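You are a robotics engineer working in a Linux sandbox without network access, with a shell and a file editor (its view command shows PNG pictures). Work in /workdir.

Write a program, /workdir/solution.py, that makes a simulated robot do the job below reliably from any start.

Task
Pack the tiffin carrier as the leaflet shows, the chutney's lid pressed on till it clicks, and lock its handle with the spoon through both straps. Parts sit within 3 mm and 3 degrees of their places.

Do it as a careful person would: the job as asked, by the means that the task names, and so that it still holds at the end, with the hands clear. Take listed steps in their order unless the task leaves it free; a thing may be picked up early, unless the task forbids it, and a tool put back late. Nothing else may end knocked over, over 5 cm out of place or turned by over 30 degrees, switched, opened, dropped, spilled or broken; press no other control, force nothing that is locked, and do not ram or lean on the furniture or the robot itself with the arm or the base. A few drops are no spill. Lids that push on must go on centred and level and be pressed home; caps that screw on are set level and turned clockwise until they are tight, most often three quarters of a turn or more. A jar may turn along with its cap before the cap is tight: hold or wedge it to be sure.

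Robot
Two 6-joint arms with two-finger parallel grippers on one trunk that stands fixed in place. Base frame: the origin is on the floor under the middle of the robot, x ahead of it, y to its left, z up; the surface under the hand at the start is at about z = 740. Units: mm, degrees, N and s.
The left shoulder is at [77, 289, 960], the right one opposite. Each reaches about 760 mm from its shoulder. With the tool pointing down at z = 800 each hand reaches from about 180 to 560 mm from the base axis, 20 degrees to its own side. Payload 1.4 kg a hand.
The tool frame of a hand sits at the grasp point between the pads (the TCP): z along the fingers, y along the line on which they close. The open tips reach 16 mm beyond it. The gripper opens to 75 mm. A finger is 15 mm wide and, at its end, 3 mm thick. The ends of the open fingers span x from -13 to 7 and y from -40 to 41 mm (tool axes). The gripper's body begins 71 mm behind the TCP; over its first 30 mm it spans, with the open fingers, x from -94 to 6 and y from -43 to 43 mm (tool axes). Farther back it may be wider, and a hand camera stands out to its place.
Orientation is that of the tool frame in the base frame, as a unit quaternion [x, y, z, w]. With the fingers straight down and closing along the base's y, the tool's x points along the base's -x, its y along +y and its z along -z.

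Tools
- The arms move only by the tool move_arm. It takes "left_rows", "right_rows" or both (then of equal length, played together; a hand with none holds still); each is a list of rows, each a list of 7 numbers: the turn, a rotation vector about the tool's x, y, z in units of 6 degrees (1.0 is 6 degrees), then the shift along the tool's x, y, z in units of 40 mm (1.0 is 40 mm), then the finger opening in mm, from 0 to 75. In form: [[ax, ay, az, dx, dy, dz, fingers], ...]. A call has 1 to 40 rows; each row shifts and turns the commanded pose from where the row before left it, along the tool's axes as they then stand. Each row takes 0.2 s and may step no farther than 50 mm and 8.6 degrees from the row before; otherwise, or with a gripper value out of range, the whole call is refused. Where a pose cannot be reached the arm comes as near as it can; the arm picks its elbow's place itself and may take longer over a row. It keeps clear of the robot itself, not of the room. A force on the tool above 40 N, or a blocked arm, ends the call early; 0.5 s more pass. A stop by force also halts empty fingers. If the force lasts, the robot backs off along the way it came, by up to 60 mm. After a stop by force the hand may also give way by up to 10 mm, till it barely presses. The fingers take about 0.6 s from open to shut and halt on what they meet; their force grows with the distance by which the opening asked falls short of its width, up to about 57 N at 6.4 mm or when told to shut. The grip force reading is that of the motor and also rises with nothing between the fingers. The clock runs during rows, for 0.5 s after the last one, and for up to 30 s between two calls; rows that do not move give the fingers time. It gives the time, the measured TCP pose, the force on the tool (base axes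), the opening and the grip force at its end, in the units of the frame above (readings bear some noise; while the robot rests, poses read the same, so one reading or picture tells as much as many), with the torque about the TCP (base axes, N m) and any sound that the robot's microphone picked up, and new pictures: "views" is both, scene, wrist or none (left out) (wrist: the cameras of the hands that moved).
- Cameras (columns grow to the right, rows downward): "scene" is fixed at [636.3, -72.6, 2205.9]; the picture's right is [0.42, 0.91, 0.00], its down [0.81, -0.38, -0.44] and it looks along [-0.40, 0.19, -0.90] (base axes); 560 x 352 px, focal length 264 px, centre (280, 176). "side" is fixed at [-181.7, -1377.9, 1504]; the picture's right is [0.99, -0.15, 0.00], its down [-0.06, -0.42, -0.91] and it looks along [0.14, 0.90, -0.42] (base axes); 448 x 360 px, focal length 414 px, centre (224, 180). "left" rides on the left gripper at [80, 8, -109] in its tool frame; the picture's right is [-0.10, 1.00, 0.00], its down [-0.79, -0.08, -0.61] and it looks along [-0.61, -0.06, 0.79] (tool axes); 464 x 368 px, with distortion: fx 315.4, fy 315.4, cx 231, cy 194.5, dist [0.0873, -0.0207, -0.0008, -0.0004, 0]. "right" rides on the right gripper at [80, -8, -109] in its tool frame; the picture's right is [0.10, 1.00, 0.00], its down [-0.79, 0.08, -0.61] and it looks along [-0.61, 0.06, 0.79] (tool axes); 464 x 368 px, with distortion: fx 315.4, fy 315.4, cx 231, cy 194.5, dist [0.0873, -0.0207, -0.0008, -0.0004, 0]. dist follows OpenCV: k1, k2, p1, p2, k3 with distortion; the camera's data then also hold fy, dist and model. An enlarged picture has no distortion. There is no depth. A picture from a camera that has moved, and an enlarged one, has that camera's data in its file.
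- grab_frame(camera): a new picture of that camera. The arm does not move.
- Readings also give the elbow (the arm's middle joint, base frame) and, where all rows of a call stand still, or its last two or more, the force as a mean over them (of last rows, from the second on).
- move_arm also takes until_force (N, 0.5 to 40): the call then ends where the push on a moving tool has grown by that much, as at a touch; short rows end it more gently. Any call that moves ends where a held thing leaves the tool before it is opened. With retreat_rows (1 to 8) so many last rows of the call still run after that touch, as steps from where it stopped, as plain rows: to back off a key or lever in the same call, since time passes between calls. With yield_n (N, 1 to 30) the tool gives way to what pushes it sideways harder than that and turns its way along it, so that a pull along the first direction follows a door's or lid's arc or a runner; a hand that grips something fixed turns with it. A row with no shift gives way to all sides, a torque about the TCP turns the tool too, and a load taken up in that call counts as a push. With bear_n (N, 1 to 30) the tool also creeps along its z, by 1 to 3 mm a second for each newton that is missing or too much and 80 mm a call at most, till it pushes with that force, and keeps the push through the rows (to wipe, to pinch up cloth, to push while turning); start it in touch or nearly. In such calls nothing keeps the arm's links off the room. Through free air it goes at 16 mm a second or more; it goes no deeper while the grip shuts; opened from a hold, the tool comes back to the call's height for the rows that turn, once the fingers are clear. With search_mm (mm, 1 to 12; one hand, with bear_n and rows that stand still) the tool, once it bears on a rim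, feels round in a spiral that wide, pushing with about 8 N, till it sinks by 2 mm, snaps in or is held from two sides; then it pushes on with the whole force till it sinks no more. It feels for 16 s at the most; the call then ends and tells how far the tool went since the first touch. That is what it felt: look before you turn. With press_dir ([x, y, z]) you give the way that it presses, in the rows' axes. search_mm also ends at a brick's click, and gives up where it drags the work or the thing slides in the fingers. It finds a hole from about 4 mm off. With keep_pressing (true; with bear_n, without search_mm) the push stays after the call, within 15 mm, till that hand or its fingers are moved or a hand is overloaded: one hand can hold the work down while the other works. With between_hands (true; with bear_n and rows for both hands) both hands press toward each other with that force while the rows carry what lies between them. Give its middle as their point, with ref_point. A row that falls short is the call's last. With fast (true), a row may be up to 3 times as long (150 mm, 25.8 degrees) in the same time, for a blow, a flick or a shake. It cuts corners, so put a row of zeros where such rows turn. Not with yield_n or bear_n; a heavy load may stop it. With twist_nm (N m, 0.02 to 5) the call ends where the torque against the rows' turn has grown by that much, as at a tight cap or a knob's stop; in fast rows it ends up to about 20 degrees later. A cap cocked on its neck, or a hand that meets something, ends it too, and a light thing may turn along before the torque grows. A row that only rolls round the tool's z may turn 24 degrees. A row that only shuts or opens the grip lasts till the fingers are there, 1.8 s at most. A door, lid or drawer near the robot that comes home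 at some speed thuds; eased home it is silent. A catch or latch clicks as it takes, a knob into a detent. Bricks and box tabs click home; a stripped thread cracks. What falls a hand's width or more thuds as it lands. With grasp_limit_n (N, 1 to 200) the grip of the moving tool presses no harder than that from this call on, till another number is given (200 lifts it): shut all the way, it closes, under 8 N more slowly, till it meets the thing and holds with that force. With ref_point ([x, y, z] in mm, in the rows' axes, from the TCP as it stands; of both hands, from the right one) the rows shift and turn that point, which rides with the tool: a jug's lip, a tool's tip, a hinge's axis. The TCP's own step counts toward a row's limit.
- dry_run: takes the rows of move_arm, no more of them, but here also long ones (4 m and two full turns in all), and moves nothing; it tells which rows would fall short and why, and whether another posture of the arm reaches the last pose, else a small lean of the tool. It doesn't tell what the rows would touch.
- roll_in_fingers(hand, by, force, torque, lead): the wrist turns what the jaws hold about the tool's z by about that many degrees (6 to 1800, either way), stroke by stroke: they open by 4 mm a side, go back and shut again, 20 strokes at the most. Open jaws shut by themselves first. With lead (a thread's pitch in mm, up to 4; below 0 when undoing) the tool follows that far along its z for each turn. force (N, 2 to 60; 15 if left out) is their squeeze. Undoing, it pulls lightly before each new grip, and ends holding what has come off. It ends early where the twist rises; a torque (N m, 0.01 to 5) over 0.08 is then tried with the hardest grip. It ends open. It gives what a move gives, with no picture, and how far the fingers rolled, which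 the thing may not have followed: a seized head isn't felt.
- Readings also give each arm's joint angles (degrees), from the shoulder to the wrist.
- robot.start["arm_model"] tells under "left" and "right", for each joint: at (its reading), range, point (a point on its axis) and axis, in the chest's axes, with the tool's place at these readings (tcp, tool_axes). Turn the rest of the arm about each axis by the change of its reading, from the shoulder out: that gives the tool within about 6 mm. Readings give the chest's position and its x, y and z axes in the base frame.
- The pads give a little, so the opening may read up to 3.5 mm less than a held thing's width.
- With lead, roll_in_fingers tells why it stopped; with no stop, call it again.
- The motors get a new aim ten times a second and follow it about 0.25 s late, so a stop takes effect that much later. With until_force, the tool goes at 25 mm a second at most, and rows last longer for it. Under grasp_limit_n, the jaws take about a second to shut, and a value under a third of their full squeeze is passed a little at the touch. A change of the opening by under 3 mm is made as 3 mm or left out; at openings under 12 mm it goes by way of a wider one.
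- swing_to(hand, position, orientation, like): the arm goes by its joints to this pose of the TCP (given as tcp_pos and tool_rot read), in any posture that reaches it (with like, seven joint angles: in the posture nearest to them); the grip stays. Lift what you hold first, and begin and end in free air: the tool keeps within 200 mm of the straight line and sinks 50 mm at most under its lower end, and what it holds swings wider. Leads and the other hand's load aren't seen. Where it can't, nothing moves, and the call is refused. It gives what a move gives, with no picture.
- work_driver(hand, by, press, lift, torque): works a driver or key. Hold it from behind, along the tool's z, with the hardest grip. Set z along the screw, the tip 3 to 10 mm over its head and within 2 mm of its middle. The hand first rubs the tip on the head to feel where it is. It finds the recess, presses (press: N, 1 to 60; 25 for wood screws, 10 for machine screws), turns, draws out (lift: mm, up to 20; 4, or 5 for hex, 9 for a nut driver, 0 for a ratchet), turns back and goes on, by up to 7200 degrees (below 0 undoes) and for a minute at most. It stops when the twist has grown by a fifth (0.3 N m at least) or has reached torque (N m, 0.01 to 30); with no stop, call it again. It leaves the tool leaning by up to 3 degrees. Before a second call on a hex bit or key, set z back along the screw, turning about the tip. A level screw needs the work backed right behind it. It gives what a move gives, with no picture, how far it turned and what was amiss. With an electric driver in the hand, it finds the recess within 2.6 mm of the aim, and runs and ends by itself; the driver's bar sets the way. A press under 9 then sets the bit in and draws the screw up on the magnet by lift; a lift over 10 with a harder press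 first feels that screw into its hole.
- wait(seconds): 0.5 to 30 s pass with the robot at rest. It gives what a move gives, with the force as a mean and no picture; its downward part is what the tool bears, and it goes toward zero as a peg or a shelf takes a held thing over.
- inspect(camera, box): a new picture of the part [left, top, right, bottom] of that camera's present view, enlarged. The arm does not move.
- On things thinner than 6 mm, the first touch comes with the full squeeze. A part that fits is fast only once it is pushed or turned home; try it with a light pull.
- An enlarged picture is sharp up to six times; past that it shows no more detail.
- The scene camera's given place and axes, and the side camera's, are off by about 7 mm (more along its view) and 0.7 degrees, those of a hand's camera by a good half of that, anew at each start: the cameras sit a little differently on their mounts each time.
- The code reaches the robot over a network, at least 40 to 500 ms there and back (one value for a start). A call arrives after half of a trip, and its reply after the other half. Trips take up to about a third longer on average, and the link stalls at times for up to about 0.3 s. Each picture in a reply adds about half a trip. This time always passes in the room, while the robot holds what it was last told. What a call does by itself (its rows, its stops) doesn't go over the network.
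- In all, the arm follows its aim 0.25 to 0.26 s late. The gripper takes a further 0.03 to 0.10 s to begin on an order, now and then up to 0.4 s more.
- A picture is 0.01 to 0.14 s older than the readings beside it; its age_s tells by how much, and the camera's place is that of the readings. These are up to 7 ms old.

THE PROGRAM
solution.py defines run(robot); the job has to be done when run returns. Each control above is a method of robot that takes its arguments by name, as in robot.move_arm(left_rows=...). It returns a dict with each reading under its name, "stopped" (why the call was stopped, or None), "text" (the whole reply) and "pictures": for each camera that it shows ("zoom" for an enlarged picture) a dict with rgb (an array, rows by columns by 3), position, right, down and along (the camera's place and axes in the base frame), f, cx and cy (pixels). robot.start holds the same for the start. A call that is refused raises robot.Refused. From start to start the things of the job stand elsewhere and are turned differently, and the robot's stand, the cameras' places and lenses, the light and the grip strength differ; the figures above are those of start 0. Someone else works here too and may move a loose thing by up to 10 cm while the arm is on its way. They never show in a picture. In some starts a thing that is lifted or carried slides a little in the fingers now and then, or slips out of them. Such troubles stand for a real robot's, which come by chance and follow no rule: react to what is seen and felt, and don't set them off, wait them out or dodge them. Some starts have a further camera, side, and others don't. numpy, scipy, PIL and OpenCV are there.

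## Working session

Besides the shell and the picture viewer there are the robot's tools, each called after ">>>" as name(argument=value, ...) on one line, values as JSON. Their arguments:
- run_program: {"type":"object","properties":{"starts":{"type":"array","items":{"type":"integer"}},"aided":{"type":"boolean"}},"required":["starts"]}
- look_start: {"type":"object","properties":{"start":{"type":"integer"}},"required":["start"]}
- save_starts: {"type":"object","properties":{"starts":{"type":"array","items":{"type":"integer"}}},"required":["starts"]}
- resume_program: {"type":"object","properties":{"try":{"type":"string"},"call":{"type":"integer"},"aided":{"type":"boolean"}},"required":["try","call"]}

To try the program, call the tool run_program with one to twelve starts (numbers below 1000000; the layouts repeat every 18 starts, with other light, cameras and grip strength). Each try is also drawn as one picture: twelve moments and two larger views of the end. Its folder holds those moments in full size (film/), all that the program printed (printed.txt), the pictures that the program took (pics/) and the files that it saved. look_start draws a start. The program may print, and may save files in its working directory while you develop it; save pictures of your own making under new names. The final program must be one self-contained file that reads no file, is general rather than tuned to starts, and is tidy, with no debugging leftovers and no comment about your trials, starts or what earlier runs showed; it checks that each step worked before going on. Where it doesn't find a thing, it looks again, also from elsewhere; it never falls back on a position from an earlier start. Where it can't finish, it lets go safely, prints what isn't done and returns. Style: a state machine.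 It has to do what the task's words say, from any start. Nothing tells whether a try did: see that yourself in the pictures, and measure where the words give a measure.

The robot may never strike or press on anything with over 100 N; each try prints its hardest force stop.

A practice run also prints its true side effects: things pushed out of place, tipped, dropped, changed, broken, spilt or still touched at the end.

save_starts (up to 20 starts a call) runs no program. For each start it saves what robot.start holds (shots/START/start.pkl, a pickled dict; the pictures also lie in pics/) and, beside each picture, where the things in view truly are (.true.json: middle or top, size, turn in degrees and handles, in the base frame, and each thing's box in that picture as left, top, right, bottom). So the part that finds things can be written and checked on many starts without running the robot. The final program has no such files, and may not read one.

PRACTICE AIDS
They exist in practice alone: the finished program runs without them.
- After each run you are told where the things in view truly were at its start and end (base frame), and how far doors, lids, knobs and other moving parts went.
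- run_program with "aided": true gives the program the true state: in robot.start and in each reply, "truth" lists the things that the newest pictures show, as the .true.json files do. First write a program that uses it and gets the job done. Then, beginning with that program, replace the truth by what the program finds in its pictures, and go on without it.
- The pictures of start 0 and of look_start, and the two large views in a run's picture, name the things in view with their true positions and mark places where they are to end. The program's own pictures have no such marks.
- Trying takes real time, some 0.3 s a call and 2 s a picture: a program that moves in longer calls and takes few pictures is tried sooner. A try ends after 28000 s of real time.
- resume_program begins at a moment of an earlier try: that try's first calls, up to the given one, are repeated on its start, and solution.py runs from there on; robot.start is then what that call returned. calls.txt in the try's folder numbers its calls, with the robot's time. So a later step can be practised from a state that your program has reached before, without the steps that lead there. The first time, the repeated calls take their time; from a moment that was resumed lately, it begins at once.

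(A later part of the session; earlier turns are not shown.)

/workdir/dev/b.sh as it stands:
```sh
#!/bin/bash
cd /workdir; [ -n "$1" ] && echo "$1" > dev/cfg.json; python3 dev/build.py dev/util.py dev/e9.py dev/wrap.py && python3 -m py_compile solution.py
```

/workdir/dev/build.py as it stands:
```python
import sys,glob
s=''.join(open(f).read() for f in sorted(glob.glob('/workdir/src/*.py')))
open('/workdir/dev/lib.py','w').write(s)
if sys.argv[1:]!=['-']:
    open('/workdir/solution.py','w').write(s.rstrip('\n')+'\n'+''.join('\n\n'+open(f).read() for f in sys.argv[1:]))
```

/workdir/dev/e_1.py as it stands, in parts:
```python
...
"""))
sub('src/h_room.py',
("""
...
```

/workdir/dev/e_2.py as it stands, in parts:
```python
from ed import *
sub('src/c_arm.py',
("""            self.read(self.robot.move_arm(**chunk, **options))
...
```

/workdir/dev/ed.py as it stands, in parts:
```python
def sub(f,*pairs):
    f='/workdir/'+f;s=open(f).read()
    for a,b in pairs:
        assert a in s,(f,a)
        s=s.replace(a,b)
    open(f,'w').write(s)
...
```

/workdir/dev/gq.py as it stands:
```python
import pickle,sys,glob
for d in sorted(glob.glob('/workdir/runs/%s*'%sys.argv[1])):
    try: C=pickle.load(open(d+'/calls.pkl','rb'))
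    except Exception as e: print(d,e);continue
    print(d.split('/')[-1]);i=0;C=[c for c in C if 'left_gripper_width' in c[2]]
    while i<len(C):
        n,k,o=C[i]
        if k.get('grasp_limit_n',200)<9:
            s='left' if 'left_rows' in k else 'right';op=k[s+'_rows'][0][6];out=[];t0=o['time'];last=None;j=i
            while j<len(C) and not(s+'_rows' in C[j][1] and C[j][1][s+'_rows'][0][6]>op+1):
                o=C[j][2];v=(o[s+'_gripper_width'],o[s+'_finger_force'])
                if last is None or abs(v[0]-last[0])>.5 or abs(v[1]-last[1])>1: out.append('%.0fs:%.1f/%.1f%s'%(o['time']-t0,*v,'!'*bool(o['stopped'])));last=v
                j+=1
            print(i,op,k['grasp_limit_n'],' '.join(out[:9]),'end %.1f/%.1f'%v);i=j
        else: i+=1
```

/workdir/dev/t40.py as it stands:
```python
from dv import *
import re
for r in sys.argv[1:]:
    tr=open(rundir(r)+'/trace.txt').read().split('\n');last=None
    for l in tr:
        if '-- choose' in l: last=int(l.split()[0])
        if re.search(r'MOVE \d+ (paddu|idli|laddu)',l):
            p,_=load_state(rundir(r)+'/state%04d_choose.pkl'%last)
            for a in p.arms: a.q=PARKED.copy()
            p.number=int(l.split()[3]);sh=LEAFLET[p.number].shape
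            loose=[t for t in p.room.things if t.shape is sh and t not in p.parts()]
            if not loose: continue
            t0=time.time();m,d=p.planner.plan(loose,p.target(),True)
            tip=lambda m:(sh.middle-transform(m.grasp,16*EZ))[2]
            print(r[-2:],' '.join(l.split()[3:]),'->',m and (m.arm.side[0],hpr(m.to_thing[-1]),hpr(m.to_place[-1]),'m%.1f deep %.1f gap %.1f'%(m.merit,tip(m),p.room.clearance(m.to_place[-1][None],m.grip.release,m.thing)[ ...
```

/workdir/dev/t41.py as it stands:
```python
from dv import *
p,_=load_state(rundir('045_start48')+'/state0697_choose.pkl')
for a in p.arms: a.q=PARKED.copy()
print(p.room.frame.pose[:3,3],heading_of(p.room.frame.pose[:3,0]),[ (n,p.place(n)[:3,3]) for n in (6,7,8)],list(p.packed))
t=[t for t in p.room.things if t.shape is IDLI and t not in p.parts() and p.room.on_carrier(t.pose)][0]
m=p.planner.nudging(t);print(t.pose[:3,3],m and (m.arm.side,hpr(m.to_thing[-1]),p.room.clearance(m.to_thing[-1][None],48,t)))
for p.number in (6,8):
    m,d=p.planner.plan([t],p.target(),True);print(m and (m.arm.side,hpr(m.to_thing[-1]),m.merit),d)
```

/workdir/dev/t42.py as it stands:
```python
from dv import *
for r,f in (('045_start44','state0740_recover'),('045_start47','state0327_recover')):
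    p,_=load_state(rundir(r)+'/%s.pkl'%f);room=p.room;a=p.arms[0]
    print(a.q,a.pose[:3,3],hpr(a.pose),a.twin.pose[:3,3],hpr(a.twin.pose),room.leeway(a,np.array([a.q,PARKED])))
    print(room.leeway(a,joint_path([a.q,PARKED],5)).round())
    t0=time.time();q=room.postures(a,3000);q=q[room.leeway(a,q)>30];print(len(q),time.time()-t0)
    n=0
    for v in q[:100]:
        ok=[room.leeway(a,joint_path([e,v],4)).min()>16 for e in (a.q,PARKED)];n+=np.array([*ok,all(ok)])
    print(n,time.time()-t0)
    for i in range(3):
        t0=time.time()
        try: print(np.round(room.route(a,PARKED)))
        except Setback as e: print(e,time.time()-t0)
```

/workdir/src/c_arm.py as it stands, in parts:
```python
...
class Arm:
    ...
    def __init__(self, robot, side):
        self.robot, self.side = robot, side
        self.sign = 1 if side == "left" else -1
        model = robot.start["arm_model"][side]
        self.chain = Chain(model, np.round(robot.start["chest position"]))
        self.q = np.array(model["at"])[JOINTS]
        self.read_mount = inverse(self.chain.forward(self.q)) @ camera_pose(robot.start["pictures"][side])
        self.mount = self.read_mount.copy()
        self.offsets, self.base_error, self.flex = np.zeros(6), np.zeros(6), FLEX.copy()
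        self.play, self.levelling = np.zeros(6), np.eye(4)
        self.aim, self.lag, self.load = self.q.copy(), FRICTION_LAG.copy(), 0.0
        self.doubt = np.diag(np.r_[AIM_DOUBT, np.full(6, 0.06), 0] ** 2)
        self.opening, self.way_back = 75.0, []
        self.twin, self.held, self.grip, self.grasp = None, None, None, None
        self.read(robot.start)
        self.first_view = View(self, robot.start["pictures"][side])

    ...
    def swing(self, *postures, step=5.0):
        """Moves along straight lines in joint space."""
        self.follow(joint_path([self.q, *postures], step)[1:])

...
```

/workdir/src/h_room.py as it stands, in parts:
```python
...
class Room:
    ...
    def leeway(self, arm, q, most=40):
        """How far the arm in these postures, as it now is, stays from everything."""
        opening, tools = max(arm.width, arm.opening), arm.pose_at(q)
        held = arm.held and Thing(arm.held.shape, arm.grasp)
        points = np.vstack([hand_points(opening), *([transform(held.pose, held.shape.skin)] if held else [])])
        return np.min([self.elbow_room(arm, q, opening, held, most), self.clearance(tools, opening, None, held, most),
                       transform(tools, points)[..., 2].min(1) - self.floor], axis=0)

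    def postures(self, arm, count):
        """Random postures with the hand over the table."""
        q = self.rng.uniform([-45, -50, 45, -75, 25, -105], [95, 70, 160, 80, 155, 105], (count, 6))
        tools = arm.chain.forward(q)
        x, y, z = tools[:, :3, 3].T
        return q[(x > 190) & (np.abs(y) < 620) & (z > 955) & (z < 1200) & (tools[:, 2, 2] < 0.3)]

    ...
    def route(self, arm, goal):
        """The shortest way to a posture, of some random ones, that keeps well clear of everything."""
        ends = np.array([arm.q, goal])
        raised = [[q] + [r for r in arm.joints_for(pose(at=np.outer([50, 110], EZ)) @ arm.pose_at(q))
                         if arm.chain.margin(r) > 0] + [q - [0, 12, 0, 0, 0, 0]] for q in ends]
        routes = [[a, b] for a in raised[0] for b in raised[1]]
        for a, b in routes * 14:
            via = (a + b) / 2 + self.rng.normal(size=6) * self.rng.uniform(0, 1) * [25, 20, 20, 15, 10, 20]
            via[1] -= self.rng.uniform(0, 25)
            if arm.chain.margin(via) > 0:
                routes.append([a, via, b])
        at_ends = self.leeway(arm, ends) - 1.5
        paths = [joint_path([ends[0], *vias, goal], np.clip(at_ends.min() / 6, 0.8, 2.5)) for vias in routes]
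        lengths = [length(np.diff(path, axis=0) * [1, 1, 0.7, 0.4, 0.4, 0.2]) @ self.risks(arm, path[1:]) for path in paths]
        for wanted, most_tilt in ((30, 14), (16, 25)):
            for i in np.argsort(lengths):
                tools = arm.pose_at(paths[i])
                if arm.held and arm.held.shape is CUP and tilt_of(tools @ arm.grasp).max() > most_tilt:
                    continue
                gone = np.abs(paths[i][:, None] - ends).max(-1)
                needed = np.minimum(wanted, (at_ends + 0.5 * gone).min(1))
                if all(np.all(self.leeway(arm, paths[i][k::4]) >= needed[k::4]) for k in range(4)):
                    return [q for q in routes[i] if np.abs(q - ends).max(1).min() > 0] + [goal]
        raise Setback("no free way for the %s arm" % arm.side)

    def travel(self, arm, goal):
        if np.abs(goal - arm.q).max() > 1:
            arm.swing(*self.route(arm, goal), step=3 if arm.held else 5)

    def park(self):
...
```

```bash
cd /workdir; cat > /tmp/e4.py <<'E'
import sys; sys.path.insert(0,'/workdir/dev')
from ed import *
sub('src/h_room.py',
('''"""The shortest way to a posture, of some random ones, that keeps well clear of everything."""''',
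 '''"""The shortest way to a posture that keeps well clear of everything, of some random ones and of
        those that begin back along the arm's trail."""'''),
('''        at_ends = self.leeway(arm, ends) - 1.5
''','''        routes += [[*arm.trail[:count + 1], b] for count in range(len(arm.trail)) for b in raised[1]]
        routes += [[via] for via in self.postures(arm, 1200)]
        at_ends = self.leeway(arm, ends) - 1.5
'''),
('''            arm.swing(*self.route(arm, goal), step=3 if arm.held else 5)
''','''            route = self.route(arm, goal)
            arm.trail = [*route[-2::-1], arm.q, *arm.trail][:10]
            arm.swing(*route, step=3 if arm.held else 5)
'''))
sub('src/c_arm.py',("self.opening, self.way_back = 75.0, []","self.opening, self.way_back, self.trail = 75.0, [], []"))
E
python3 /tmp/e4.py; python3 dev/build.py -; cd dev; grep -n "def load_state" -A14 *.py | head -30; sed -i 's/room=p.room;a=p.arms\[0\]/room=p.room;a=p.arms[0];a.trail=[]/' t42.py; export OMP_NUM_THREADS=1 OPENBLAS_NUM_THREADS=1; python3 t42.py | grep -v '^\[ 2[45]'; python3 t41.py; python3 t40.py 045_start50 | tr -d "'()"; grep -n "fingers" wrap.py
```

```text
util.py:45:def load_state(f,robot=None):
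util.py-46-    d=dict(_named(),robot=robot)
util.py-47-    class M:
util.py-48-        def __new__(c,*a): return Move(*a) if len(a)==8 else Move(*a[:2],None,*a[2:])
util.py-49-    d['Move']=M
util.py-50-    class U(pickle.Unpickler):
util.py-51-        def persistent_load(s,n): return d[n]
util.py-52-    r=U(open(f,'rb')).load();a,b=r[0].arms;a.twin,b.twin=b,a
util.py-53-    return r
[ 71.2   13.81 138.3    0.49 162.3  -94.59] [312.72  76.49 956.89] [-164, -73, 23] [435.52  98.73 919.61] [122, 40, -10] [25.01 40.  ]
296 0.12142658233642578
[ 7 94  3] 2.029726982116699
[[ 85. -39. 108.  50. 135.   0.]
 [-25. -10.  90.  60.  90.   0.]]
[[ 78. -18. 124.  43. 141. -91.]
 [-25. -10.  90.  60.  90.   0.]]
[[ 90. -35. 113.  47. 146. -46.]
 [-25. -10.  90.  60.  90.   0.]]
[ 71.5   34.17 110.83  20.21 156.02 -41.19] [338.81  21.08 889.22] [-133, -50, 52] [486.61  33.93 834.07] [122, 25, -10] [24.05 40.  ]
320 0.1238856315612793
[  1 100   1] 1.8461337089538574
[[ 73. -12. 151. -31. 141. -43.]
 [-25. -10.  90.  60.  90.   0.]]
[[ 79. -41. 139.  33. 144. -43.]
 [-25. -10.  90.  60.  90.   0.]]
[[ 93. -35. 148.  26. 154. -38.]
 [-25. -10.  90.  60.  90.   0.]]
[487.87  12.68 741.07] -76.83633822075775 [(6, array([468.18,  33.04, 790.8 ])), (7, array([479.89, -17.01, 790.8 ])), (8, array([517.36,  18.15, 790.8 ]))] [0, 1, 2, 3, 4, 5, 7]
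[498.28  41.56 790.75] ('left', [-90, 5, 8], array([0.79]))
None True
None True
50 4 paddu r 0,0,10 41,0,10 m-2.5 -> r, [0, 0, 10], [41, 0, 10], m-4.3 deep 8.2 gap 3.3  3s
50 2 paddu r 40,25,10 96,25,10 m-2.7 -> r, [40, 25, 10], [91, 25, 10], m-4.9 deep 5.1 gap 4.8  4s
50 3 paddu r 60,0,-10 66,0,-10 m-6.1 -> r, [60, 0, -10], [81, 0, -10], m-5.0 deep 8.2 gap 2.8  2s
50 1 paddu r -70,25,-10 26,25,-10 m-3.4 -> r, [-70, 25, -10], [26, 25, -10], m-4.8 deep 5.1 gap 5.0  2s
34:hook(Arm,'fingers',lambda r,a,*x,**k:note('fingers',a.side[0],x,a.width,a.reply[a.side+'_finger_force']))
```

```bash
cd /workdir; sed -i "s/r=U(open(f,'rb')).load();a,b=r\[0\].arms;a.twin,b.twin=b,a/r=U(open(f,'rb')).load();a,b=r[0].arms;a.twin,b.twin=b,a;[x.__dict__.setdefault('trail',[]) for x in (a,b)]/" dev/util.py; sed -i "s/if k.get('grasp_limit_n',200)<9:/if k.get('grasp_limit_n',200)==20:/" dev/gq.py; dev/b.sh '{"setbacks":8}'
```

```text
(no output)
```

>>> run_program(starts=[46,47,48,50,37,38,41,43,45,49,51,52])

```text
start 46: the program ran to its end; ended at 1404 s after 662 calls; force stops 0; side effects: tf idli0 broken; tf idli0 is still touched; picture: runs/046_start46/film.png
truly, at the start (base frame, mm): carrier frame middle [432.0, 100.0, 824.0], turned -87.0 degrees; tiffin tin middle [270.0, 282.0, 763.0], turned 92.0 degrees; tiffin tin middle [287.0, 429.0, 763.0], turned 89.0 degrees; tiffin tin middle [494.0, 515.0, 763.0], turned 99.0 degrees; shallow tiffin lid middle [452.0, 291.0, 748.0], turned 103.0 degrees; fried paddu dumpling middle [292.0, -62.0, 757.0], turned -86.0 degrees; fried paddu dumpling middle [365.0, -18.0, 757.0], turned 37.0 degrees; fried paddu dumpling middle [565.0, -267.0, 753.0], turned -147.0 degrees; fried paddu dumpling middle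 [544.0, 57.0, 753.0], turned 11.0 degrees; small idli middle [546.0, 150.0, 750.0], turned -103.0 degrees; small idli middle [373.0, -110.0, 754.0], turned -28.0 degrees; small idli middle [294.0, -222.0, 754.0], turned 28.0 degrees; boondi laddu middle [451.0, -144.0, 759.0], turned 173.0 degrees; boondi laddu middle [687.0, -187.0, 755.0], turned -174.0 degrees; chutney cup middle [254.0, 137.0, 754.0], turned 90.0 degrees; carrier handle middle [580.0, 343.0, 763.0], turned -72.0 degrees
truly, at the end (base frame, mm): carrier frame middle [426.0, 104.0, 824.0], turned -93.0 degrees; tiffin tin middle [427.0, 103.0, 809.0], turned 113.0 degrees; tiffin tin middle [426.0, 103.0, 767.0], turned -75.0 degrees; tiffin tin middle [494.0, 515.0, 763.0], turned 99.0 degrees; shallow tiffin lid middle [452.0, 291.0, 748.0], turned 103.0 degrees; fried paddu dumpling middle [403.0, 83.0, 761.0], turned -100.0 degrees; fried paddu dumpling middle [406.0, 128.0, 761.0], turned 110.0 degrees; fried paddu dumpling middle [451.0, 124.0, 761.0], turned -81.0 degrees; fried paddu dumpling middle [448.0, 81.0, 761.0], turned -10.0 degrees; small idli middle [264.0, 619.0, 797.0], turned -33.0 degrees; small idli middle [411.0, 79.0, 800.0], turned 168.0 degrees; small idli middle [415.0, 130.0, 800.0], turned 175.0 degrees; boondi laddu middle [451.0, -144.0, 759.0], turned 173.0 degrees; boondi laddu middle [687.0, -187.0, 755.0], turned -174.0 degrees; chutney cup middle [254.0, 137.0, 754.0], turned 90.0 degrees; carrier handle middle [580.0, 343.0, 763.0], turned -72.0 degrees

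start 47: the program ran to its end; ended at 2811 s after 1242 calls; force stops 0; side effects: tf laddu1 broken; tf laddu1 is still touched; picture: runs/046_start47/film.png
truly, at the start (base frame, mm): carrier frame middle [500.0, 10.0, 824.0], turned -108.0 degrees; tiffin tin middle [339.0, 143.0, 763.0], turned 89.0 degrees; tiffin tin middle [355.0, 292.0, 763.0], turned 80.0 degrees; tiffin tin middle [512.0, 355.0, 763.0], turned 83.0 degrees; shallow tiffin lid middle [550.0, 193.0, 748.0], turned 108.0 degrees; fried paddu dumpling middle [323.0, -156.0, 757.0], turned -84.0 degrees; fried paddu dumpling middle [323.0, -236.0, 757.0], turned -47.0 degrees; fried paddu dumpling middle [324.0, -316.0, 757.0], turned -10.0 degrees; fried paddu dumpling middle [505.0, -355.0, 757.0], turned -35.0 degrees; small idli middle [472.0, -132.0, 754.0], turned -61.0 degrees; small idli middle [417.0, -336.0, 754.0], turned -125.0 degrees; small idli middle [635.0, -354.0, 750.0], turned 63.0 degrees; boondi laddu middle [483.0, -235.0, 759.0], turned 175.0 degrees; boondi laddu middle [365.0, -67.0, 756.0], turned -62.0 degrees; chutney cup middle [294.0, 25.0, 754.0], turned 84.0 degrees; carrier handle middle [727.0, 256.0, 763.0], turned 6.0 degrees
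truly, at the end (base frame, mm): carrier frame middle [500.0, 10.0, 824.0], turned -108.0 degrees; tiffin tin middle [499.0, 10.0, 809.0], turned -16.0 degrees; tiffin tin middle [500.0, 9.0, 767.0], turned -61.0 degrees; tiffin tin middle [499.0, 9.0, 851.0], turned 21.0 degrees; shallow tiffin lid middle [550.0, 193.0, 748.0], turned 108.0 degrees; fried paddu dumpling middle [485.0, 39.0, 761.0], turned -48.0 degrees; fried paddu dumpling middle [514.0, -20.0, 761.0], turned -50.0 degrees; fried paddu dumpling middle [471.0, -5.0, 761.0], turned -159.0 degrees; fried paddu dumpling middle [528.0, 25.0, 761.0], turned 21.0 degrees; small idli middle [477.0, -10.0, 800.0], turned -149.0 degrees; small idli middle [492.0, 39.0, 800.0], turned -4.0 degrees; small idli middle [527.0, 1.0, 800.0], turned 54.0 degrees; boondi laddu middle [469.0, -7.0, 847.0], turned 166.0 degrees; boondi laddu middle [367.0, -36.0, 859.0], turned -59.0 degrees; chutney cup middle [517.0, 4.0, 846.0], turned 146.0 degrees; carrier handle middle [727.0, 256.0, 763.0], turned 6.0 degrees

start 48: the program ran to its end; ended at 2986 s after 1344 calls; force stops 0; side effects: tf idli0 broken; tf laddu1 broken; tf laddu1 is still touched; picture: runs/046_start48/film.png
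truly, at the start (base frame, mm): carrier frame middle [490.0, 10.0, 824.0], turned -77.0 degrees; tiffin tin middle [360.0, 174.0, 763.0], turned 84.0 degrees; tiffin tin middle [340.0, 334.0, 763.0], turned 94.0 degrees; tiffin tin middle [540.0, 418.0, 763.0], turned -31.0 degrees; shallow tiffin lid middle [556.0, 171.0, 748.0], turned -81.0 degrees; fried paddu dumpling middle [352.0, -145.0, 757.0], turned -96.0 degrees; fried paddu dumpling middle [508.0, -128.0, 757.0], turned -81.0 degrees; fried paddu dumpling middle [366.0, -222.0, 757.0], turned -103.0 degrees; fried paddu dumpling middle [430.0, -161.0, 757.0], turned 15.0 degrees; small idli middle [514.0, -396.0, 753.0], turned 135.0 degrees; small idli middle [431.0, -288.0, 754.0], turned -6.0 degrees; small idli middle [501.0, -233.0, 754.0], turned -83.0 degrees; boondi laddu middle [667.0, -255.0, 755.0], turned 119.0 degrees; boondi laddu middle [723.0, -325.0, 755.0], turned 136.0 degrees; chutney cup middle [355.0, 50.0, 754.0], turned 86.0 degrees; carrier handle middle [666.0, 33.0, 763.0], turned 86.0 degrees
truly, at the end (base frame, mm): carrier frame middle [490.0, 9.0, 824.0], turned -77.0 degrees; tiffin tin middle [490.0, 8.0, 809.0], turned 19.0 degrees; tiffin tin middle [490.0, 8.0, 767.0], turned -32.0 degrees; tiffin tin middle [490.0, 8.0, 851.0], turned -93.0 degrees; shallow tiffin lid middle [556.0, 171.0, 748.0], turned -81.0 degrees; fried paddu dumpling middle [475.0, -19.0, 761.0], turned -104.0 degrees; fried paddu dumpling middle [519.0, -8.0, 761.0], turned -157.0 degrees; fried paddu dumpling middle [464.0, 26.0, 761.0], turned -70.0 degrees; fried paddu dumpling middle [507.0, 37.0, 761.0], turned 69.0 degrees; small idli middle [520.0, 12.0, 800.0], turned 75.0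 degrees; small idli middle [470.0, 29.0, 800.0], turned 92.0 degrees; small idli middle [481.0, -20.0, 800.0], turned -38.0 degrees; boondi laddu middle [462.0, 26.0, 847.0], turned -138.0 degrees; boondi laddu middle [290.0, 19.0, 803.0], turned -114.0 degrees; chutney cup middle [507.0, 12.0, 846.0], turned 49.0 degrees; carrier handle middle [666.0, 33.0, 763.0], turned 86.0 degrees

start 50: the program ran to its end; ended at 1577 s after 696 calls; force stops 0; side effects: tf idli0 broken; picture: runs/046_start50/film.png
truly, at the start (base frame, mm): carrier frame middle [413.0, 13.0, 824.0], turned -29.0 degrees; tiffin tin middle [298.0, 207.0, 763.0], turned 102.0 degrees; tiffin tin middle [352.0, 429.0, 763.0], turned -118.0 degrees; tiffin tin middle [637.0, 369.0, 763.0], turned 122.0 degrees; shallow tiffin lid middle [465.0, 207.0, 748.0], turned -15.0 degrees; fried paddu dumpling middle [296.0, -115.0, 757.0], turned -87.0 degrees; fried paddu dumpling middle [383.0, -311.0, 757.0], turned -175.0 degrees; fried paddu dumpling middle [307.0, -298.0, 757.0], turned -82.0 degrees; fried paddu dumpling middle [376.0, -118.0, 757.0], turned 24.0 degrees; small idli middle [372.0, -198.0, 754.0], turned 61.0 degrees; small idli middle [566.0, -302.0, 750.0], turned 26.0 degrees; small idli middle [456.0, -121.0, 754.0], turned 135.0 degrees; boondi laddu middle [452.0, -201.0, 759.0], turned 172.0 degrees; boondi laddu middle [442.0, -328.0, 759.0], turned 75.0 degrees; chutney cup middle [261.0, 71.0, 754.0], turned 86.0 degrees; carrier handle middle [607.0, 94.0, 763.0], turned 93.0 degrees
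truly, at the end (base frame, mm): carrier frame middle [413.0, 13.0, 824.0], turned -29.0 degrees; tiffin tin middle [414.0, 14.0, 767.0], turned 148.0 degrees; tiffin tin middle [414.0, 14.0, 809.0], turned 140.0 degrees; tiffin tin middle [637.0, 369.0, 763.0], turned 122.0 degrees; shallow tiffin lid middle [465.0, 207.0, 748.0], turned -15.0 degrees; fried paddu dumpling middle [383.0, 5.0, 761.0], turned -46.0 degrees; fried paddu dumpling middle [424.0, -16.0, 761.0], turned -153.0 degrees; fried paddu dumpling middle [445.0, 23.0, 761.0], turned 17.0 degrees; fried paddu dumpling middle [403.0, 44.0, 761.0], turned 74.0 degrees; small idli middle [395.0, 38.0, 800.0], turned -100.0 degrees; small idli middle [566.0, -302.0, 750.0], turned 26.0 degrees; small idli middle [456.0, -121.0, 754.0], turned 135.0 degrees; boondi laddu middle [452.0, -201.0, 759.0], turned 172.0 degrees; boondi laddu middle [442.0, -328.0, 759.0], turned 75.0 degrees; chutney cup middle [261.0, 71.0, 754.0], turned 86.0 degrees; carrier handle middle [607.0, 94.0, 763.0], turned 93.0 degrees

start 37: the program ran to its end; ended at 2539 s after 1187 calls; force stops 0; side effects: tf idli1 broken; picture: runs/046_start37/film.png
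truly, at the start (base frame, mm): carrier frame middle [403.0, 57.0, 824.0], turned -94.0 degrees; tiffin tin middle [276.0, 221.0, 763.0], turned 93.0 degrees; tiffin tin middle [285.0, 391.0, 763.0], turned 83.0 degrees; tiffin tin middle [464.0, 420.0, 763.0], turned -94.0 degrees; shallow tiffin lid middle [511.0, 246.0, 748.0], turned 90.0 degrees; fried paddu dumpling middle [330.0, -106.0, 757.0], turned -128.0 degrees; fried paddu dumpling middle [401.0, -85.0, 757.0], turned -98.0 degrees; fried paddu dumpling middle [279.0, -180.0, 757.0], turned 64.0 degrees; fried paddu dumpling middle [436.0, -346.0, 753.0], turned 21.0 degrees; small idli middle [624.0, -321.0, 750.0], turned 172.0 degrees; small idli middle [359.0, -193.0, 754.0], turned 93.0 degrees; small idli middle [565.0, 130.0, 750.0], turned -108.0 degrees; boondi laddu middle [429.0, -176.0, 759.0], turned 173.0 degrees; boondi laddu middle [304.0, -257.0, 759.0], turned -161.0 degrees; chutney cup middle [236.0, 73.0, 754.0], turned 94.0 degrees; carrier handle middle [644.0, 377.0, 763.0], turned -108.0 degrees
truly, at the end (base frame, mm): carrier frame middle [403.0, 57.0, 824.0], turned -94.0 degrees; tiffin tin middle [400.0, 57.0, 809.0], turned -70.0 degrees; tiffin tin middle [402.0, 57.0, 767.0], turned -103.0 degrees; tiffin tin middle [401.0, 56.0, 851.0], turned -109.0 degrees; shallow tiffin lid middle [402.0, 57.0, 878.0], turned 54.0 degrees; fried paddu dumpling middle [422.0, 30.0, 761.0], turned -131.0 degrees; fried paddu dumpling middle [382.0, 80.0, 761.0], turned 27.0 degrees; fried paddu dumpling middle [378.0, 35.0, 761.0], turned 40.0 degrees; fried paddu dumpling middle [427.0, 77.0, 761.0], turned 96.0 degrees; small idli middle [431.0, 56.0, 800.0], turned 148.0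 degrees; small idli middle [387.0, 33.0, 800.0], turned 97.0 degrees; small idli middle [387.0, 84.0, 800.0], turned 68.0 degrees; boondi laddu middle [376.0, 35.0, 847.0], turned 90.0 degrees; boondi laddu middle [380.0, 83.0, 847.0], turned 22.0 degrees; carrier handle middle [403.0, 57.0, 910.0], turned -94.0 degrees; long locking spoon middle [402.0, 42.0, 890.0], turned -95.0 degrees

start 38: the program ran to its end; ended at 2340 s after 1069 calls; force stops 0; side effects: none; picture: runs/046_start38/film.png
truly, at the start (base frame, mm): carrier frame middle [418.0, -36.0, 824.0], turned -81.0 degrees; tiffin tin middle [267.0, 91.0, 763.0], turned 89.0 degrees; tiffin tin middle [321.0, 259.0, 763.0], turned 89.0 degrees; tiffin tin middle [479.0, 343.0, 763.0], turned 102.0 degrees; shallow tiffin lid middle [467.0, 123.0, 748.0], turned 90.0 degrees; fried paddu dumpling middle [272.0, -202.0, 757.0], turned -85.0 degrees; fried paddu dumpling middle [334.0, -188.0, 757.0], turned 9.0 degrees; fried paddu dumpling middle [318.0, -378.0, 757.0], turned -56.0 degrees; fried paddu dumpling middle [554.0, -146.0, 753.0], turned 88.0 degrees; small idli middle [648.0, -335.0, 750.0], turned -122.0 degrees; small idli middle [340.0, -290.0, 754.0], turned -105.0 degrees; small idli middle [467.0, -180.0, 754.0], turned 172.0 degrees; boondi laddu middle [432.0, -282.0, 759.0], turned 174.0 degrees; boondi laddu middle [421.0, -410.0, 759.0], turned 68.0 degrees; chutney cup middle [299.0, -95.0, 754.0], turned 76.0 degrees; carrier handle middle [575.0, 168.0, 763.0], turned -93.0 degrees
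truly, at the end (base frame, mm): carrier frame middle [418.0, -36.0, 824.0], turned -81.0 degrees; tiffin tin middle [417.0, -37.0, 851.0], turned -57.0 degrees; tiffin tin middle [418.0, -37.0, 767.0], turned -48.0 degrees; tiffin tin middle [417.0, -37.0, 809.0], turned 24.0 degrees; shallow tiffin lid middle [416.0, -38.0, 879.0], turned 95.0 degrees; fried paddu dumpling middle [436.0, -9.0, 761.0], turned -14.0 degrees; fried paddu dumpling middle [393.0, -18.0, 761.0], turned 22.0 degrees; fried paddu dumpling middle [444.0, -56.0, 761.0], turned 11.0 degrees; small idli middle [446.0, -32.0, 800.0], turned -94.0 degrees; small idli middle [399.0, -14.0, 800.0], turned -161.0 degrees; small idli middle [406.0, -65.0, 800.0], turned -69.0 degrees; boondi laddu middle [391.0, -17.0, 847.0], turned 42.0 degrees; boondi laddu middle [397.0, -63.0, 847.0], turned 61.0 degrees; chutney cup middle [435.0, -34.0, 846.0], turned 145.0 degrees; carrier handle middle [419.0, -37.0, 911.0], turned -81.0 degrees; long locking spoon middle [419.0, -52.0, 890.0], turned -82.0 degrees

start 41: the program ran to its end; ended at 3010 s after 1176 calls; force stops 0; side effects: tf laddu0 broken; picture: runs/046_start41/film.png
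truly, at the start (base frame, mm): carrier frame middle [441.0, -73.0, 824.0], turned -77.0 degrees; tiffin tin middle [278.0, 93.0, 763.0], turned 92.0 degrees; tiffin tin middle [300.0, 290.0, 763.0], turned 92.0 degrees; tiffin tin middle [633.0, 309.0, 763.0], turned -92.0 degrees; shallow tiffin lid middle [454.0, 159.0, 748.0], turned 82.0 degrees; fried paddu dumpling middle [305.0, -185.0, 757.0], turned 57.0 degrees; fried paddu dumpling middle [303.0, -422.0, 757.0], turned 45.0 degrees; fried paddu dumpling middle [373.0, -446.0, 753.0], turned 80.0 degrees; fried paddu dumpling middle [579.0, -5.0, 753.0], turned 32.0 degrees; small idli middle [373.0, -300.0, 754.0], turned 63.0 degrees; small idli middle [508.0, -357.0, 753.0], turned -83.0 degrees; small idli middle [374.0, -224.0, 754.0], turned 160.0 degrees; boondi laddu middle [668.0, -337.0, 755.0], turned -45.0 degrees; boondi laddu middle [569.0, -402.0, 755.0], turned 21.0 degrees; chutney cup middle [293.0, -17.0, 754.0], turned 103.0 degrees; carrier handle middle [577.0, 136.0, 763.0], turned -107.0 degrees
truly, at the end (base frame, mm): carrier frame middle [441.0, -73.0, 824.0], turned -77.0 degrees; tiffin tin middle [440.0, -74.0, 767.0], turned 45.0 degrees; tiffin tin middle [440.0, -74.0, 809.0], turned -44.0 degrees; tiffin tin middle [440.0, -75.0, 851.0], turned -156.0 degrees; shallow tiffin lid middle [439.0, -75.0, 878.0], turned 81.0 degrees; fried paddu dumpling middle [415.0, -56.0, 761.0], turned 62.0 degrees; fried paddu dumpling middle [425.0, -101.0, 761.0], turned 70.0 degrees; fried paddu dumpling middle [458.0, -45.0, 761.0], turned 143.0 degrees; fried paddu dumpling middle [468.0, -91.0, 761.0], turned 36.0 degrees; small idli middle [421.0, -54.0, 800.0], turned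 -88.0 degrees; small idli middle [471.0, -67.0, 800.0], turned -56.0 degrees; small idli middle [433.0, -103.0, 800.0], turned -48.0 degrees; boondi laddu middle [422.0, -104.0, 847.0], turned 48.0 degrees; boondi laddu middle [412.0, -57.0, 847.0], turned -125.0 degrees; chutney cup middle [458.0, -70.0, 846.0], turned 55.0 degrees; carrier handle middle [442.0, -74.0, 910.0], turned -77.0 degrees

start 43: the program ran to its end; ended at 2777 s after 1334 calls; force stops 0; side effects: tf idli0 broken; tf idli2 broken; tf laddu1 broken; picture: runs/046_start43/film.png
truly, at the start (base frame, mm): carrier frame middle [485.0, 157.0, 824.0], turned -169.0 degrees; tiffin tin middle [235.0, 307.0, 763.0], turned 105.0 degrees; tiffin tin middle [262.0, 477.0, 763.0], turned -1.0 degrees; tiffin tin middle [436.0, 560.0, 763.0], turned 2.0 degrees; shallow tiffin lid middle [401.0, 344.0, 748.0], turned 88.0 degrees; fried paddu dumpling middle [230.0, 0.0, 757.0], turned -88.0 degrees; fried paddu dumpling middle [313.0, 43.0, 757.0], turned -19.0 degrees; fried paddu dumpling middle [235.0, -97.0, 757.0], turned 109.0 degrees; fried paddu dumpling middle [329.0, -88.0, 757.0], turned -63.0 degrees; small idli middle [405.0, -163.0, 754.0], turned 141.0 degrees; small idli middle [493.0, -205.0, 750.0], turned 167.0 degrees; small idli middle [411.0, 9.0, 754.0], turned 172.0 degrees; boondi laddu middle [386.0, -88.0, 759.0], turned 171.0 degrees; boondi laddu middle [593.0, -182.0, 755.0], turned -121.0 degrees; chutney cup middle [238.0, 192.0, 754.0], turned 90.0 degrees; carrier handle middle [562.0, 389.0, 763.0], turned 96.0 degrees
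truly, at the end (base frame, mm): carrier frame middle [485.0, 157.0, 824.0], turned -168.0 degrees; tiffin tin middle [484.0, 157.0, 809.0], turned -158.0 degrees; tiffin tin middle [485.0, 157.0, 767.0], turned 9.0 degrees; tiffin tin middle [484.0, 158.0, 851.0], turned -112.0 degrees; shallow tiffin lid middle [484.0, 158.0, 879.0], turned 41.0 degrees; fried paddu dumpling middle [467.0, 130.0, 761.0], turned -101.0 degrees; fried paddu dumpling middle [458.0, 175.0, 761.0], turned -123.0 degrees; fried paddu dumpling middle [511.0, 140.0, 761.0], turned 137.0 degrees; fried paddu dumpling middle [503.0, 184.0, 761.0], turned -17.0 degrees; small idli middle [490.0, 129.0, 800.0], turned 163.0 degrees; small idli middle [507.0, 177.0, 800.0], turned -122.0 degrees; small idli middle [457.0, 166.0, 800.0], turned -56.0 degrees; boondi laddu middle [457.0, 176.0, 847.0], turned -58.0 degrees; boondi laddu middle [502.0, 185.0, 847.0], turned 20.0 degrees; chutney cup middle [488.0, 141.0, 846.0], turned -94.0 degrees; carrier handle middle [485.0, 157.0, 911.0], turned 12.0 degrees

start 45: the program ran to its end; ended at 2075 s after 964 calls; force stops 0; side effects: tf idli2 broken; picture: runs/046_start45/film.png
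truly, at the start (base frame, mm): carrier frame middle [498.0, -6.0, 824.0], turned 88.0 degrees; tiffin tin middle [286.0, 159.0, 763.0], turned 90.0 degrees; tiffin tin middle [271.0, 311.0, 763.0], turned 88.0 degrees; tiffin tin middle [443.0, 345.0, 763.0], turned 65.0 degrees; shallow tiffin lid middle [454.0, 155.0, 748.0], turned 83.0 degrees; fried paddu dumpling middle [475.0, -271.0, 757.0], turned 145.0 degrees; fried paddu dumpling middle [360.0, -336.0, 757.0], turned -145.0 degrees; fried paddu dumpling middle [282.0, -378.0, 755.0], turned 160.0 degrees; fried paddu dumpling middle [337.0, -115.0, 757.0], turned -172.0 degrees; small idli middle [351.0, -239.0, 754.0], turned 60.0 degrees; small idli middle [653.0, -350.0, 750.0], turned 77.0 degrees; small idli middle [365.0, -24.0, 750.0], turned 62.0 degrees; boondi laddu middle [632.0, -282.0, 755.0], turned 87.0 degrees; boondi laddu middle [427.0, -366.0, 759.0], turned 78.0 degrees; chutney cup middle [274.0, 55.0, 754.0], turned -175.0 degrees; carrier handle middle [563.0, 220.0, 763.0], turned -90.0 degrees
truly, at the end (base frame, mm): carrier frame middle [498.0, -5.0, 824.0], turned 87.0 degrees; tiffin tin middle [497.0, -5.0, 767.0], turned 36.0 degrees; tiffin tin middle [271.0, 311.0, 763.0], turned 88.0 degrees; tiffin tin middle [496.0, -5.0, 809.0], turned 23.0 degrees; shallow tiffin lid middle [454.0, 155.0, 748.0], turned 83.0 degrees; fried paddu dumpling middle [521.0, 17.0, 761.0], turned -152.0 degrees; fried paddu dumpling middle [477.0, 19.0, 761.0], turned 46.0 degrees; fried paddu dumpling middle [519.0, -29.0, 761.0], turned -101.0 degrees; fried paddu dumpling middle [474.0, -26.0, 761.0], turned 164.0 degrees; small idli middle [480.0, -31.0, 800.0], turned -168.0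 degrees; small idli middle [483.0, 22.0, 800.0], turned 154.0 degrees; small idli middle [390.0, 52.0, 750.0], turned 68.0 degrees; boondi laddu middle [632.0, -282.0, 755.0], turned 87.0 degrees; boondi laddu middle [427.0, -366.0, 759.0], turned 78.0 degrees; chutney cup middle [274.0, 55.0, 754.0], turned -175.0 degrees; carrier handle middle [563.0, 220.0, 763.0], turned -90.0 degrees

start 49: the program ran to its end; ended at 3049 s after 1363 calls; force stops 0; side effects: tf idli1 broken; picture: runs/046_start49/film.png
truly, at the start (base frame, mm): carrier frame middle [446.0, 111.0, 824.0], turned -111.0 degrees; tiffin tin middle [271.0, 256.0, 763.0], turned 91.0 degrees; tiffin tin middle [276.0, 402.0, 763.0], turned 95.0 degrees; tiffin tin middle [444.0, 423.0, 763.0], turned 97.0 degrees; shallow tiffin lid middle [437.0, 273.0, 748.0], turned 87.0 degrees; fried paddu dumpling middle [296.0, -102.0, 757.0], turned 91.0 degrees; fried paddu dumpling middle [297.0, -179.0, 757.0], turned -119.0 degrees; fried paddu dumpling middle [314.0, -256.0, 757.0], turned -91.0 degrees; fried paddu dumpling middle [380.0, -23.0, 757.0], turned -146.0 degrees; small idli middle [575.0, -272.0, 750.0], turned 57.0 degrees; small idli middle [390.0, -251.0, 754.0], turned 56.0 degrees; small idli middle [584.0, 183.0, 750.0], turned 91.0 degrees; boondi laddu middle [451.0, -149.0, 759.0], turned 174.0 degrees; boondi laddu middle [476.0, -297.0, 755.0], turned -179.0 degrees; chutney cup middle [297.0, 154.0, 754.0], turned 80.0 degrees; carrier handle middle [638.0, 393.0, 763.0], turned 60.0 degrees
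truly, at the end (base frame, mm): carrier frame middle [446.0, 109.0, 824.0], turned -112.0 degrees; tiffin tin middle [271.0, 256.0, 763.0], turned 91.0 degrees; tiffin tin middle [444.0, 109.0, 809.0], turned -98.0 degrees; tiffin tin middle [445.0, 110.0, 767.0], turned 33.0 degrees; shallow tiffin lid middle [437.0, 273.0, 748.0], turned 87.0 degrees; fried paddu dumpling middle [416.0, 96.0, 761.0], turned 71.0 degrees; fried paddu dumpling middle [459.0, 82.0, 761.0], turned -173.0 degrees; fried paddu dumpling middle [475.0, 124.0, 761.0], turned -99.0 degrees; fried paddu dumpling middle [433.0, 140.0, 761.0], turned -97.0 degrees; small idli middle [330.0, 101.0, 750.0], turned -67.0 degrees; small idli middle [439.0, 139.0, 800.0], turned -140.0 degrees; small idli middle [422.0, 92.0, 800.0], turned 4.0 degrees; boondi laddu middle [451.0, -149.0, 759.0], turned 174.0 degrees; boondi laddu middle [476.0, -297.0, 755.0], turned -179.0 degrees; chutney cup middle [297.0, 154.0, 754.0], turned 80.0 degrees; carrier handle middle [638.0, 393.0, 763.0], turned 60.0 degrees

start 51: the program ran to its end; ended at 2545 s after 991 calls; force stops 0; side effects: none; picture: runs/046_start51/film.png
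truly, at the start (base frame, mm): carrier frame middle [387.0, 149.0, 824.0], turned -102.0 degrees; tiffin tin middle [255.0, 318.0, 763.0], turned 99.0 degrees; tiffin tin middle [269.0, 484.0, 763.0], turned 93.0 degrees; tiffin tin middle [442.0, 589.0, 763.0], turned -21.0 degrees; shallow tiffin lid middle [424.0, 347.0, 748.0], turned 96.0 degrees; fried paddu dumpling middle [276.0, 35.0, 757.0], turned 2.0 degrees; fried paddu dumpling middle [269.0, -145.0, 757.0], turned 87.0 degrees; fried paddu dumpling middle [292.0, -250.0, 753.0], turned 139.0 degrees; fried paddu dumpling middle [338.0, 25.0, 757.0], turned 116.0 degrees; small idli middle [259.0, -37.0, 754.0], turned 50.0 degrees; small idli middle [402.0, -195.0, 754.0], turned 22.0 degrees; small idli middle [409.0, 22.0, 754.0], turned 165.0 degrees; boondi laddu middle [418.0, -94.0, 759.0], turned 173.0 degrees; boondi laddu middle [532.0, -215.0, 755.0], turned -155.0 degrees; chutney cup middle [251.0, 195.0, 754.0], turned -133.0 degrees; carrier handle middle [532.0, 321.0, 763.0], turned -96.0 degrees
truly, at the end (base frame, mm): carrier frame middle [387.0, 149.0, 824.0], turned -102.0 degrees; tiffin tin middle [387.0, 150.0, 809.0], turned -95.0 degrees; tiffin tin middle [386.0, 150.0, 767.0], turned -65.0 degrees; tiffin tin middle [387.0, 149.0, 851.0], turned -103.0 degrees; shallow tiffin lid middle [386.0, 148.0, 879.0], turned 108.0 degrees; small idli middle [415.0, 142.0, 800.0], turned 69.0 degrees; small idli middle [377.0, 177.0, 800.0], turned -108.0 degrees; boondi laddu middle [360.0, 131.0, 847.0], turned 127.0 degrees; boondi laddu middle [368.0, 178.0, 847.0], turned -57.0 degrees; carrier handle middle [386.0, 149.0, 911.0], turned 77.0 degrees; long locking spoon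 middle [383.0, 134.0, 890.0], turned -102.0 degrees; green chutney lid middle [404.0, 146.0, 857.0], turned 162.0 degrees

start 52: the program ran to its end; ended at 2584 s after 1260 calls; force stops 0; side effects: tf idli2 broken; picture: runs/046_start52/film.png
truly, at the start (base frame, mm): carrier frame middle [487.0, 13.0, 824.0], turned -85.0 degrees; tiffin tin middle [320.0, 161.0, 763.0], turned 91.0 degrees; tiffin tin middle [373.0, 374.0, 763.0], turned 73.0 degrees; tiffin tin middle [566.0, 330.0, 763.0], turned -5.0 degrees; shallow tiffin lid middle [503.0, 175.0, 748.0], turned 87.0 degrees; fried paddu dumpling middle [458.0, -91.0, 754.0], turned -92.0 degrees; fried paddu dumpling middle [424.0, -237.0, 757.0], turned -115.0 degrees; fried paddu dumpling middle [513.0, -376.0, 755.0], turned 99.0 degrees; fried paddu dumpling middle [319.0, -315.0, 757.0], turned 31.0 degrees; small idli middle [334.0, -154.0, 754.0], turned 67.0 degrees; small idli middle [390.0, -370.0, 753.0], turned 48.0 degrees; small idli middle [528.0, -142.0, 754.0], turned -5.0 degrees; boondi laddu middle [483.0, -235.0, 759.0], turned 173.0 degrees; boondi laddu middle [683.0, -202.0, 755.0], turned -77.0 degrees; chutney cup middle [324.0, 50.0, 754.0], turned 12.0 degrees; carrier handle middle [637.0, 94.0, 763.0], turned -113.0 degrees
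truly, at the end (base frame, mm): carrier frame middle [488.0, 7.0, 824.0], turned -79.0 degrees; tiffin tin middle [486.0, 6.0, 809.0], turned 14.0 degrees; tiffin tin middle [487.0, 7.0, 767.0], turned -33.0 degrees; tiffin tin middle [566.0, 330.0, 763.0], turned -5.0 degrees; shallow tiffin lid middle [503.0, 175.0, 748.0], turned 87.0 degrees; fried paddu dumpling middle [470.0, -19.0, 761.0], turned 164.0 degrees; fried paddu dumpling middle [506.0, 33.0, 761.0], turned -100.0 degrees; fried paddu dumpling middle [514.0, -11.0, 761.0], turned -145.0 degrees; fried paddu dumpling middle [462.0, 25.0, 761.0], turned 16.0 degrees; small idli middle [469.0, 32.0, 800.0], turned -24.0 degrees; small idli middle [477.0, -20.0, 800.0], turned -172.0 degrees; small idli middle [528.0, -142.0, 754.0], turned -5.0 degrees; boondi laddu middle [483.0, -235.0, 759.0], turned 173.0 degrees; boondi laddu middle [683.0, -202.0, 755.0], turned -77.0 degrees; chutney cup middle [324.0, 50.0, 754.0], turned 12.0 degrees; carrier handle middle [637.0, 94.0, 763.0], turned -113.0 degrees
```

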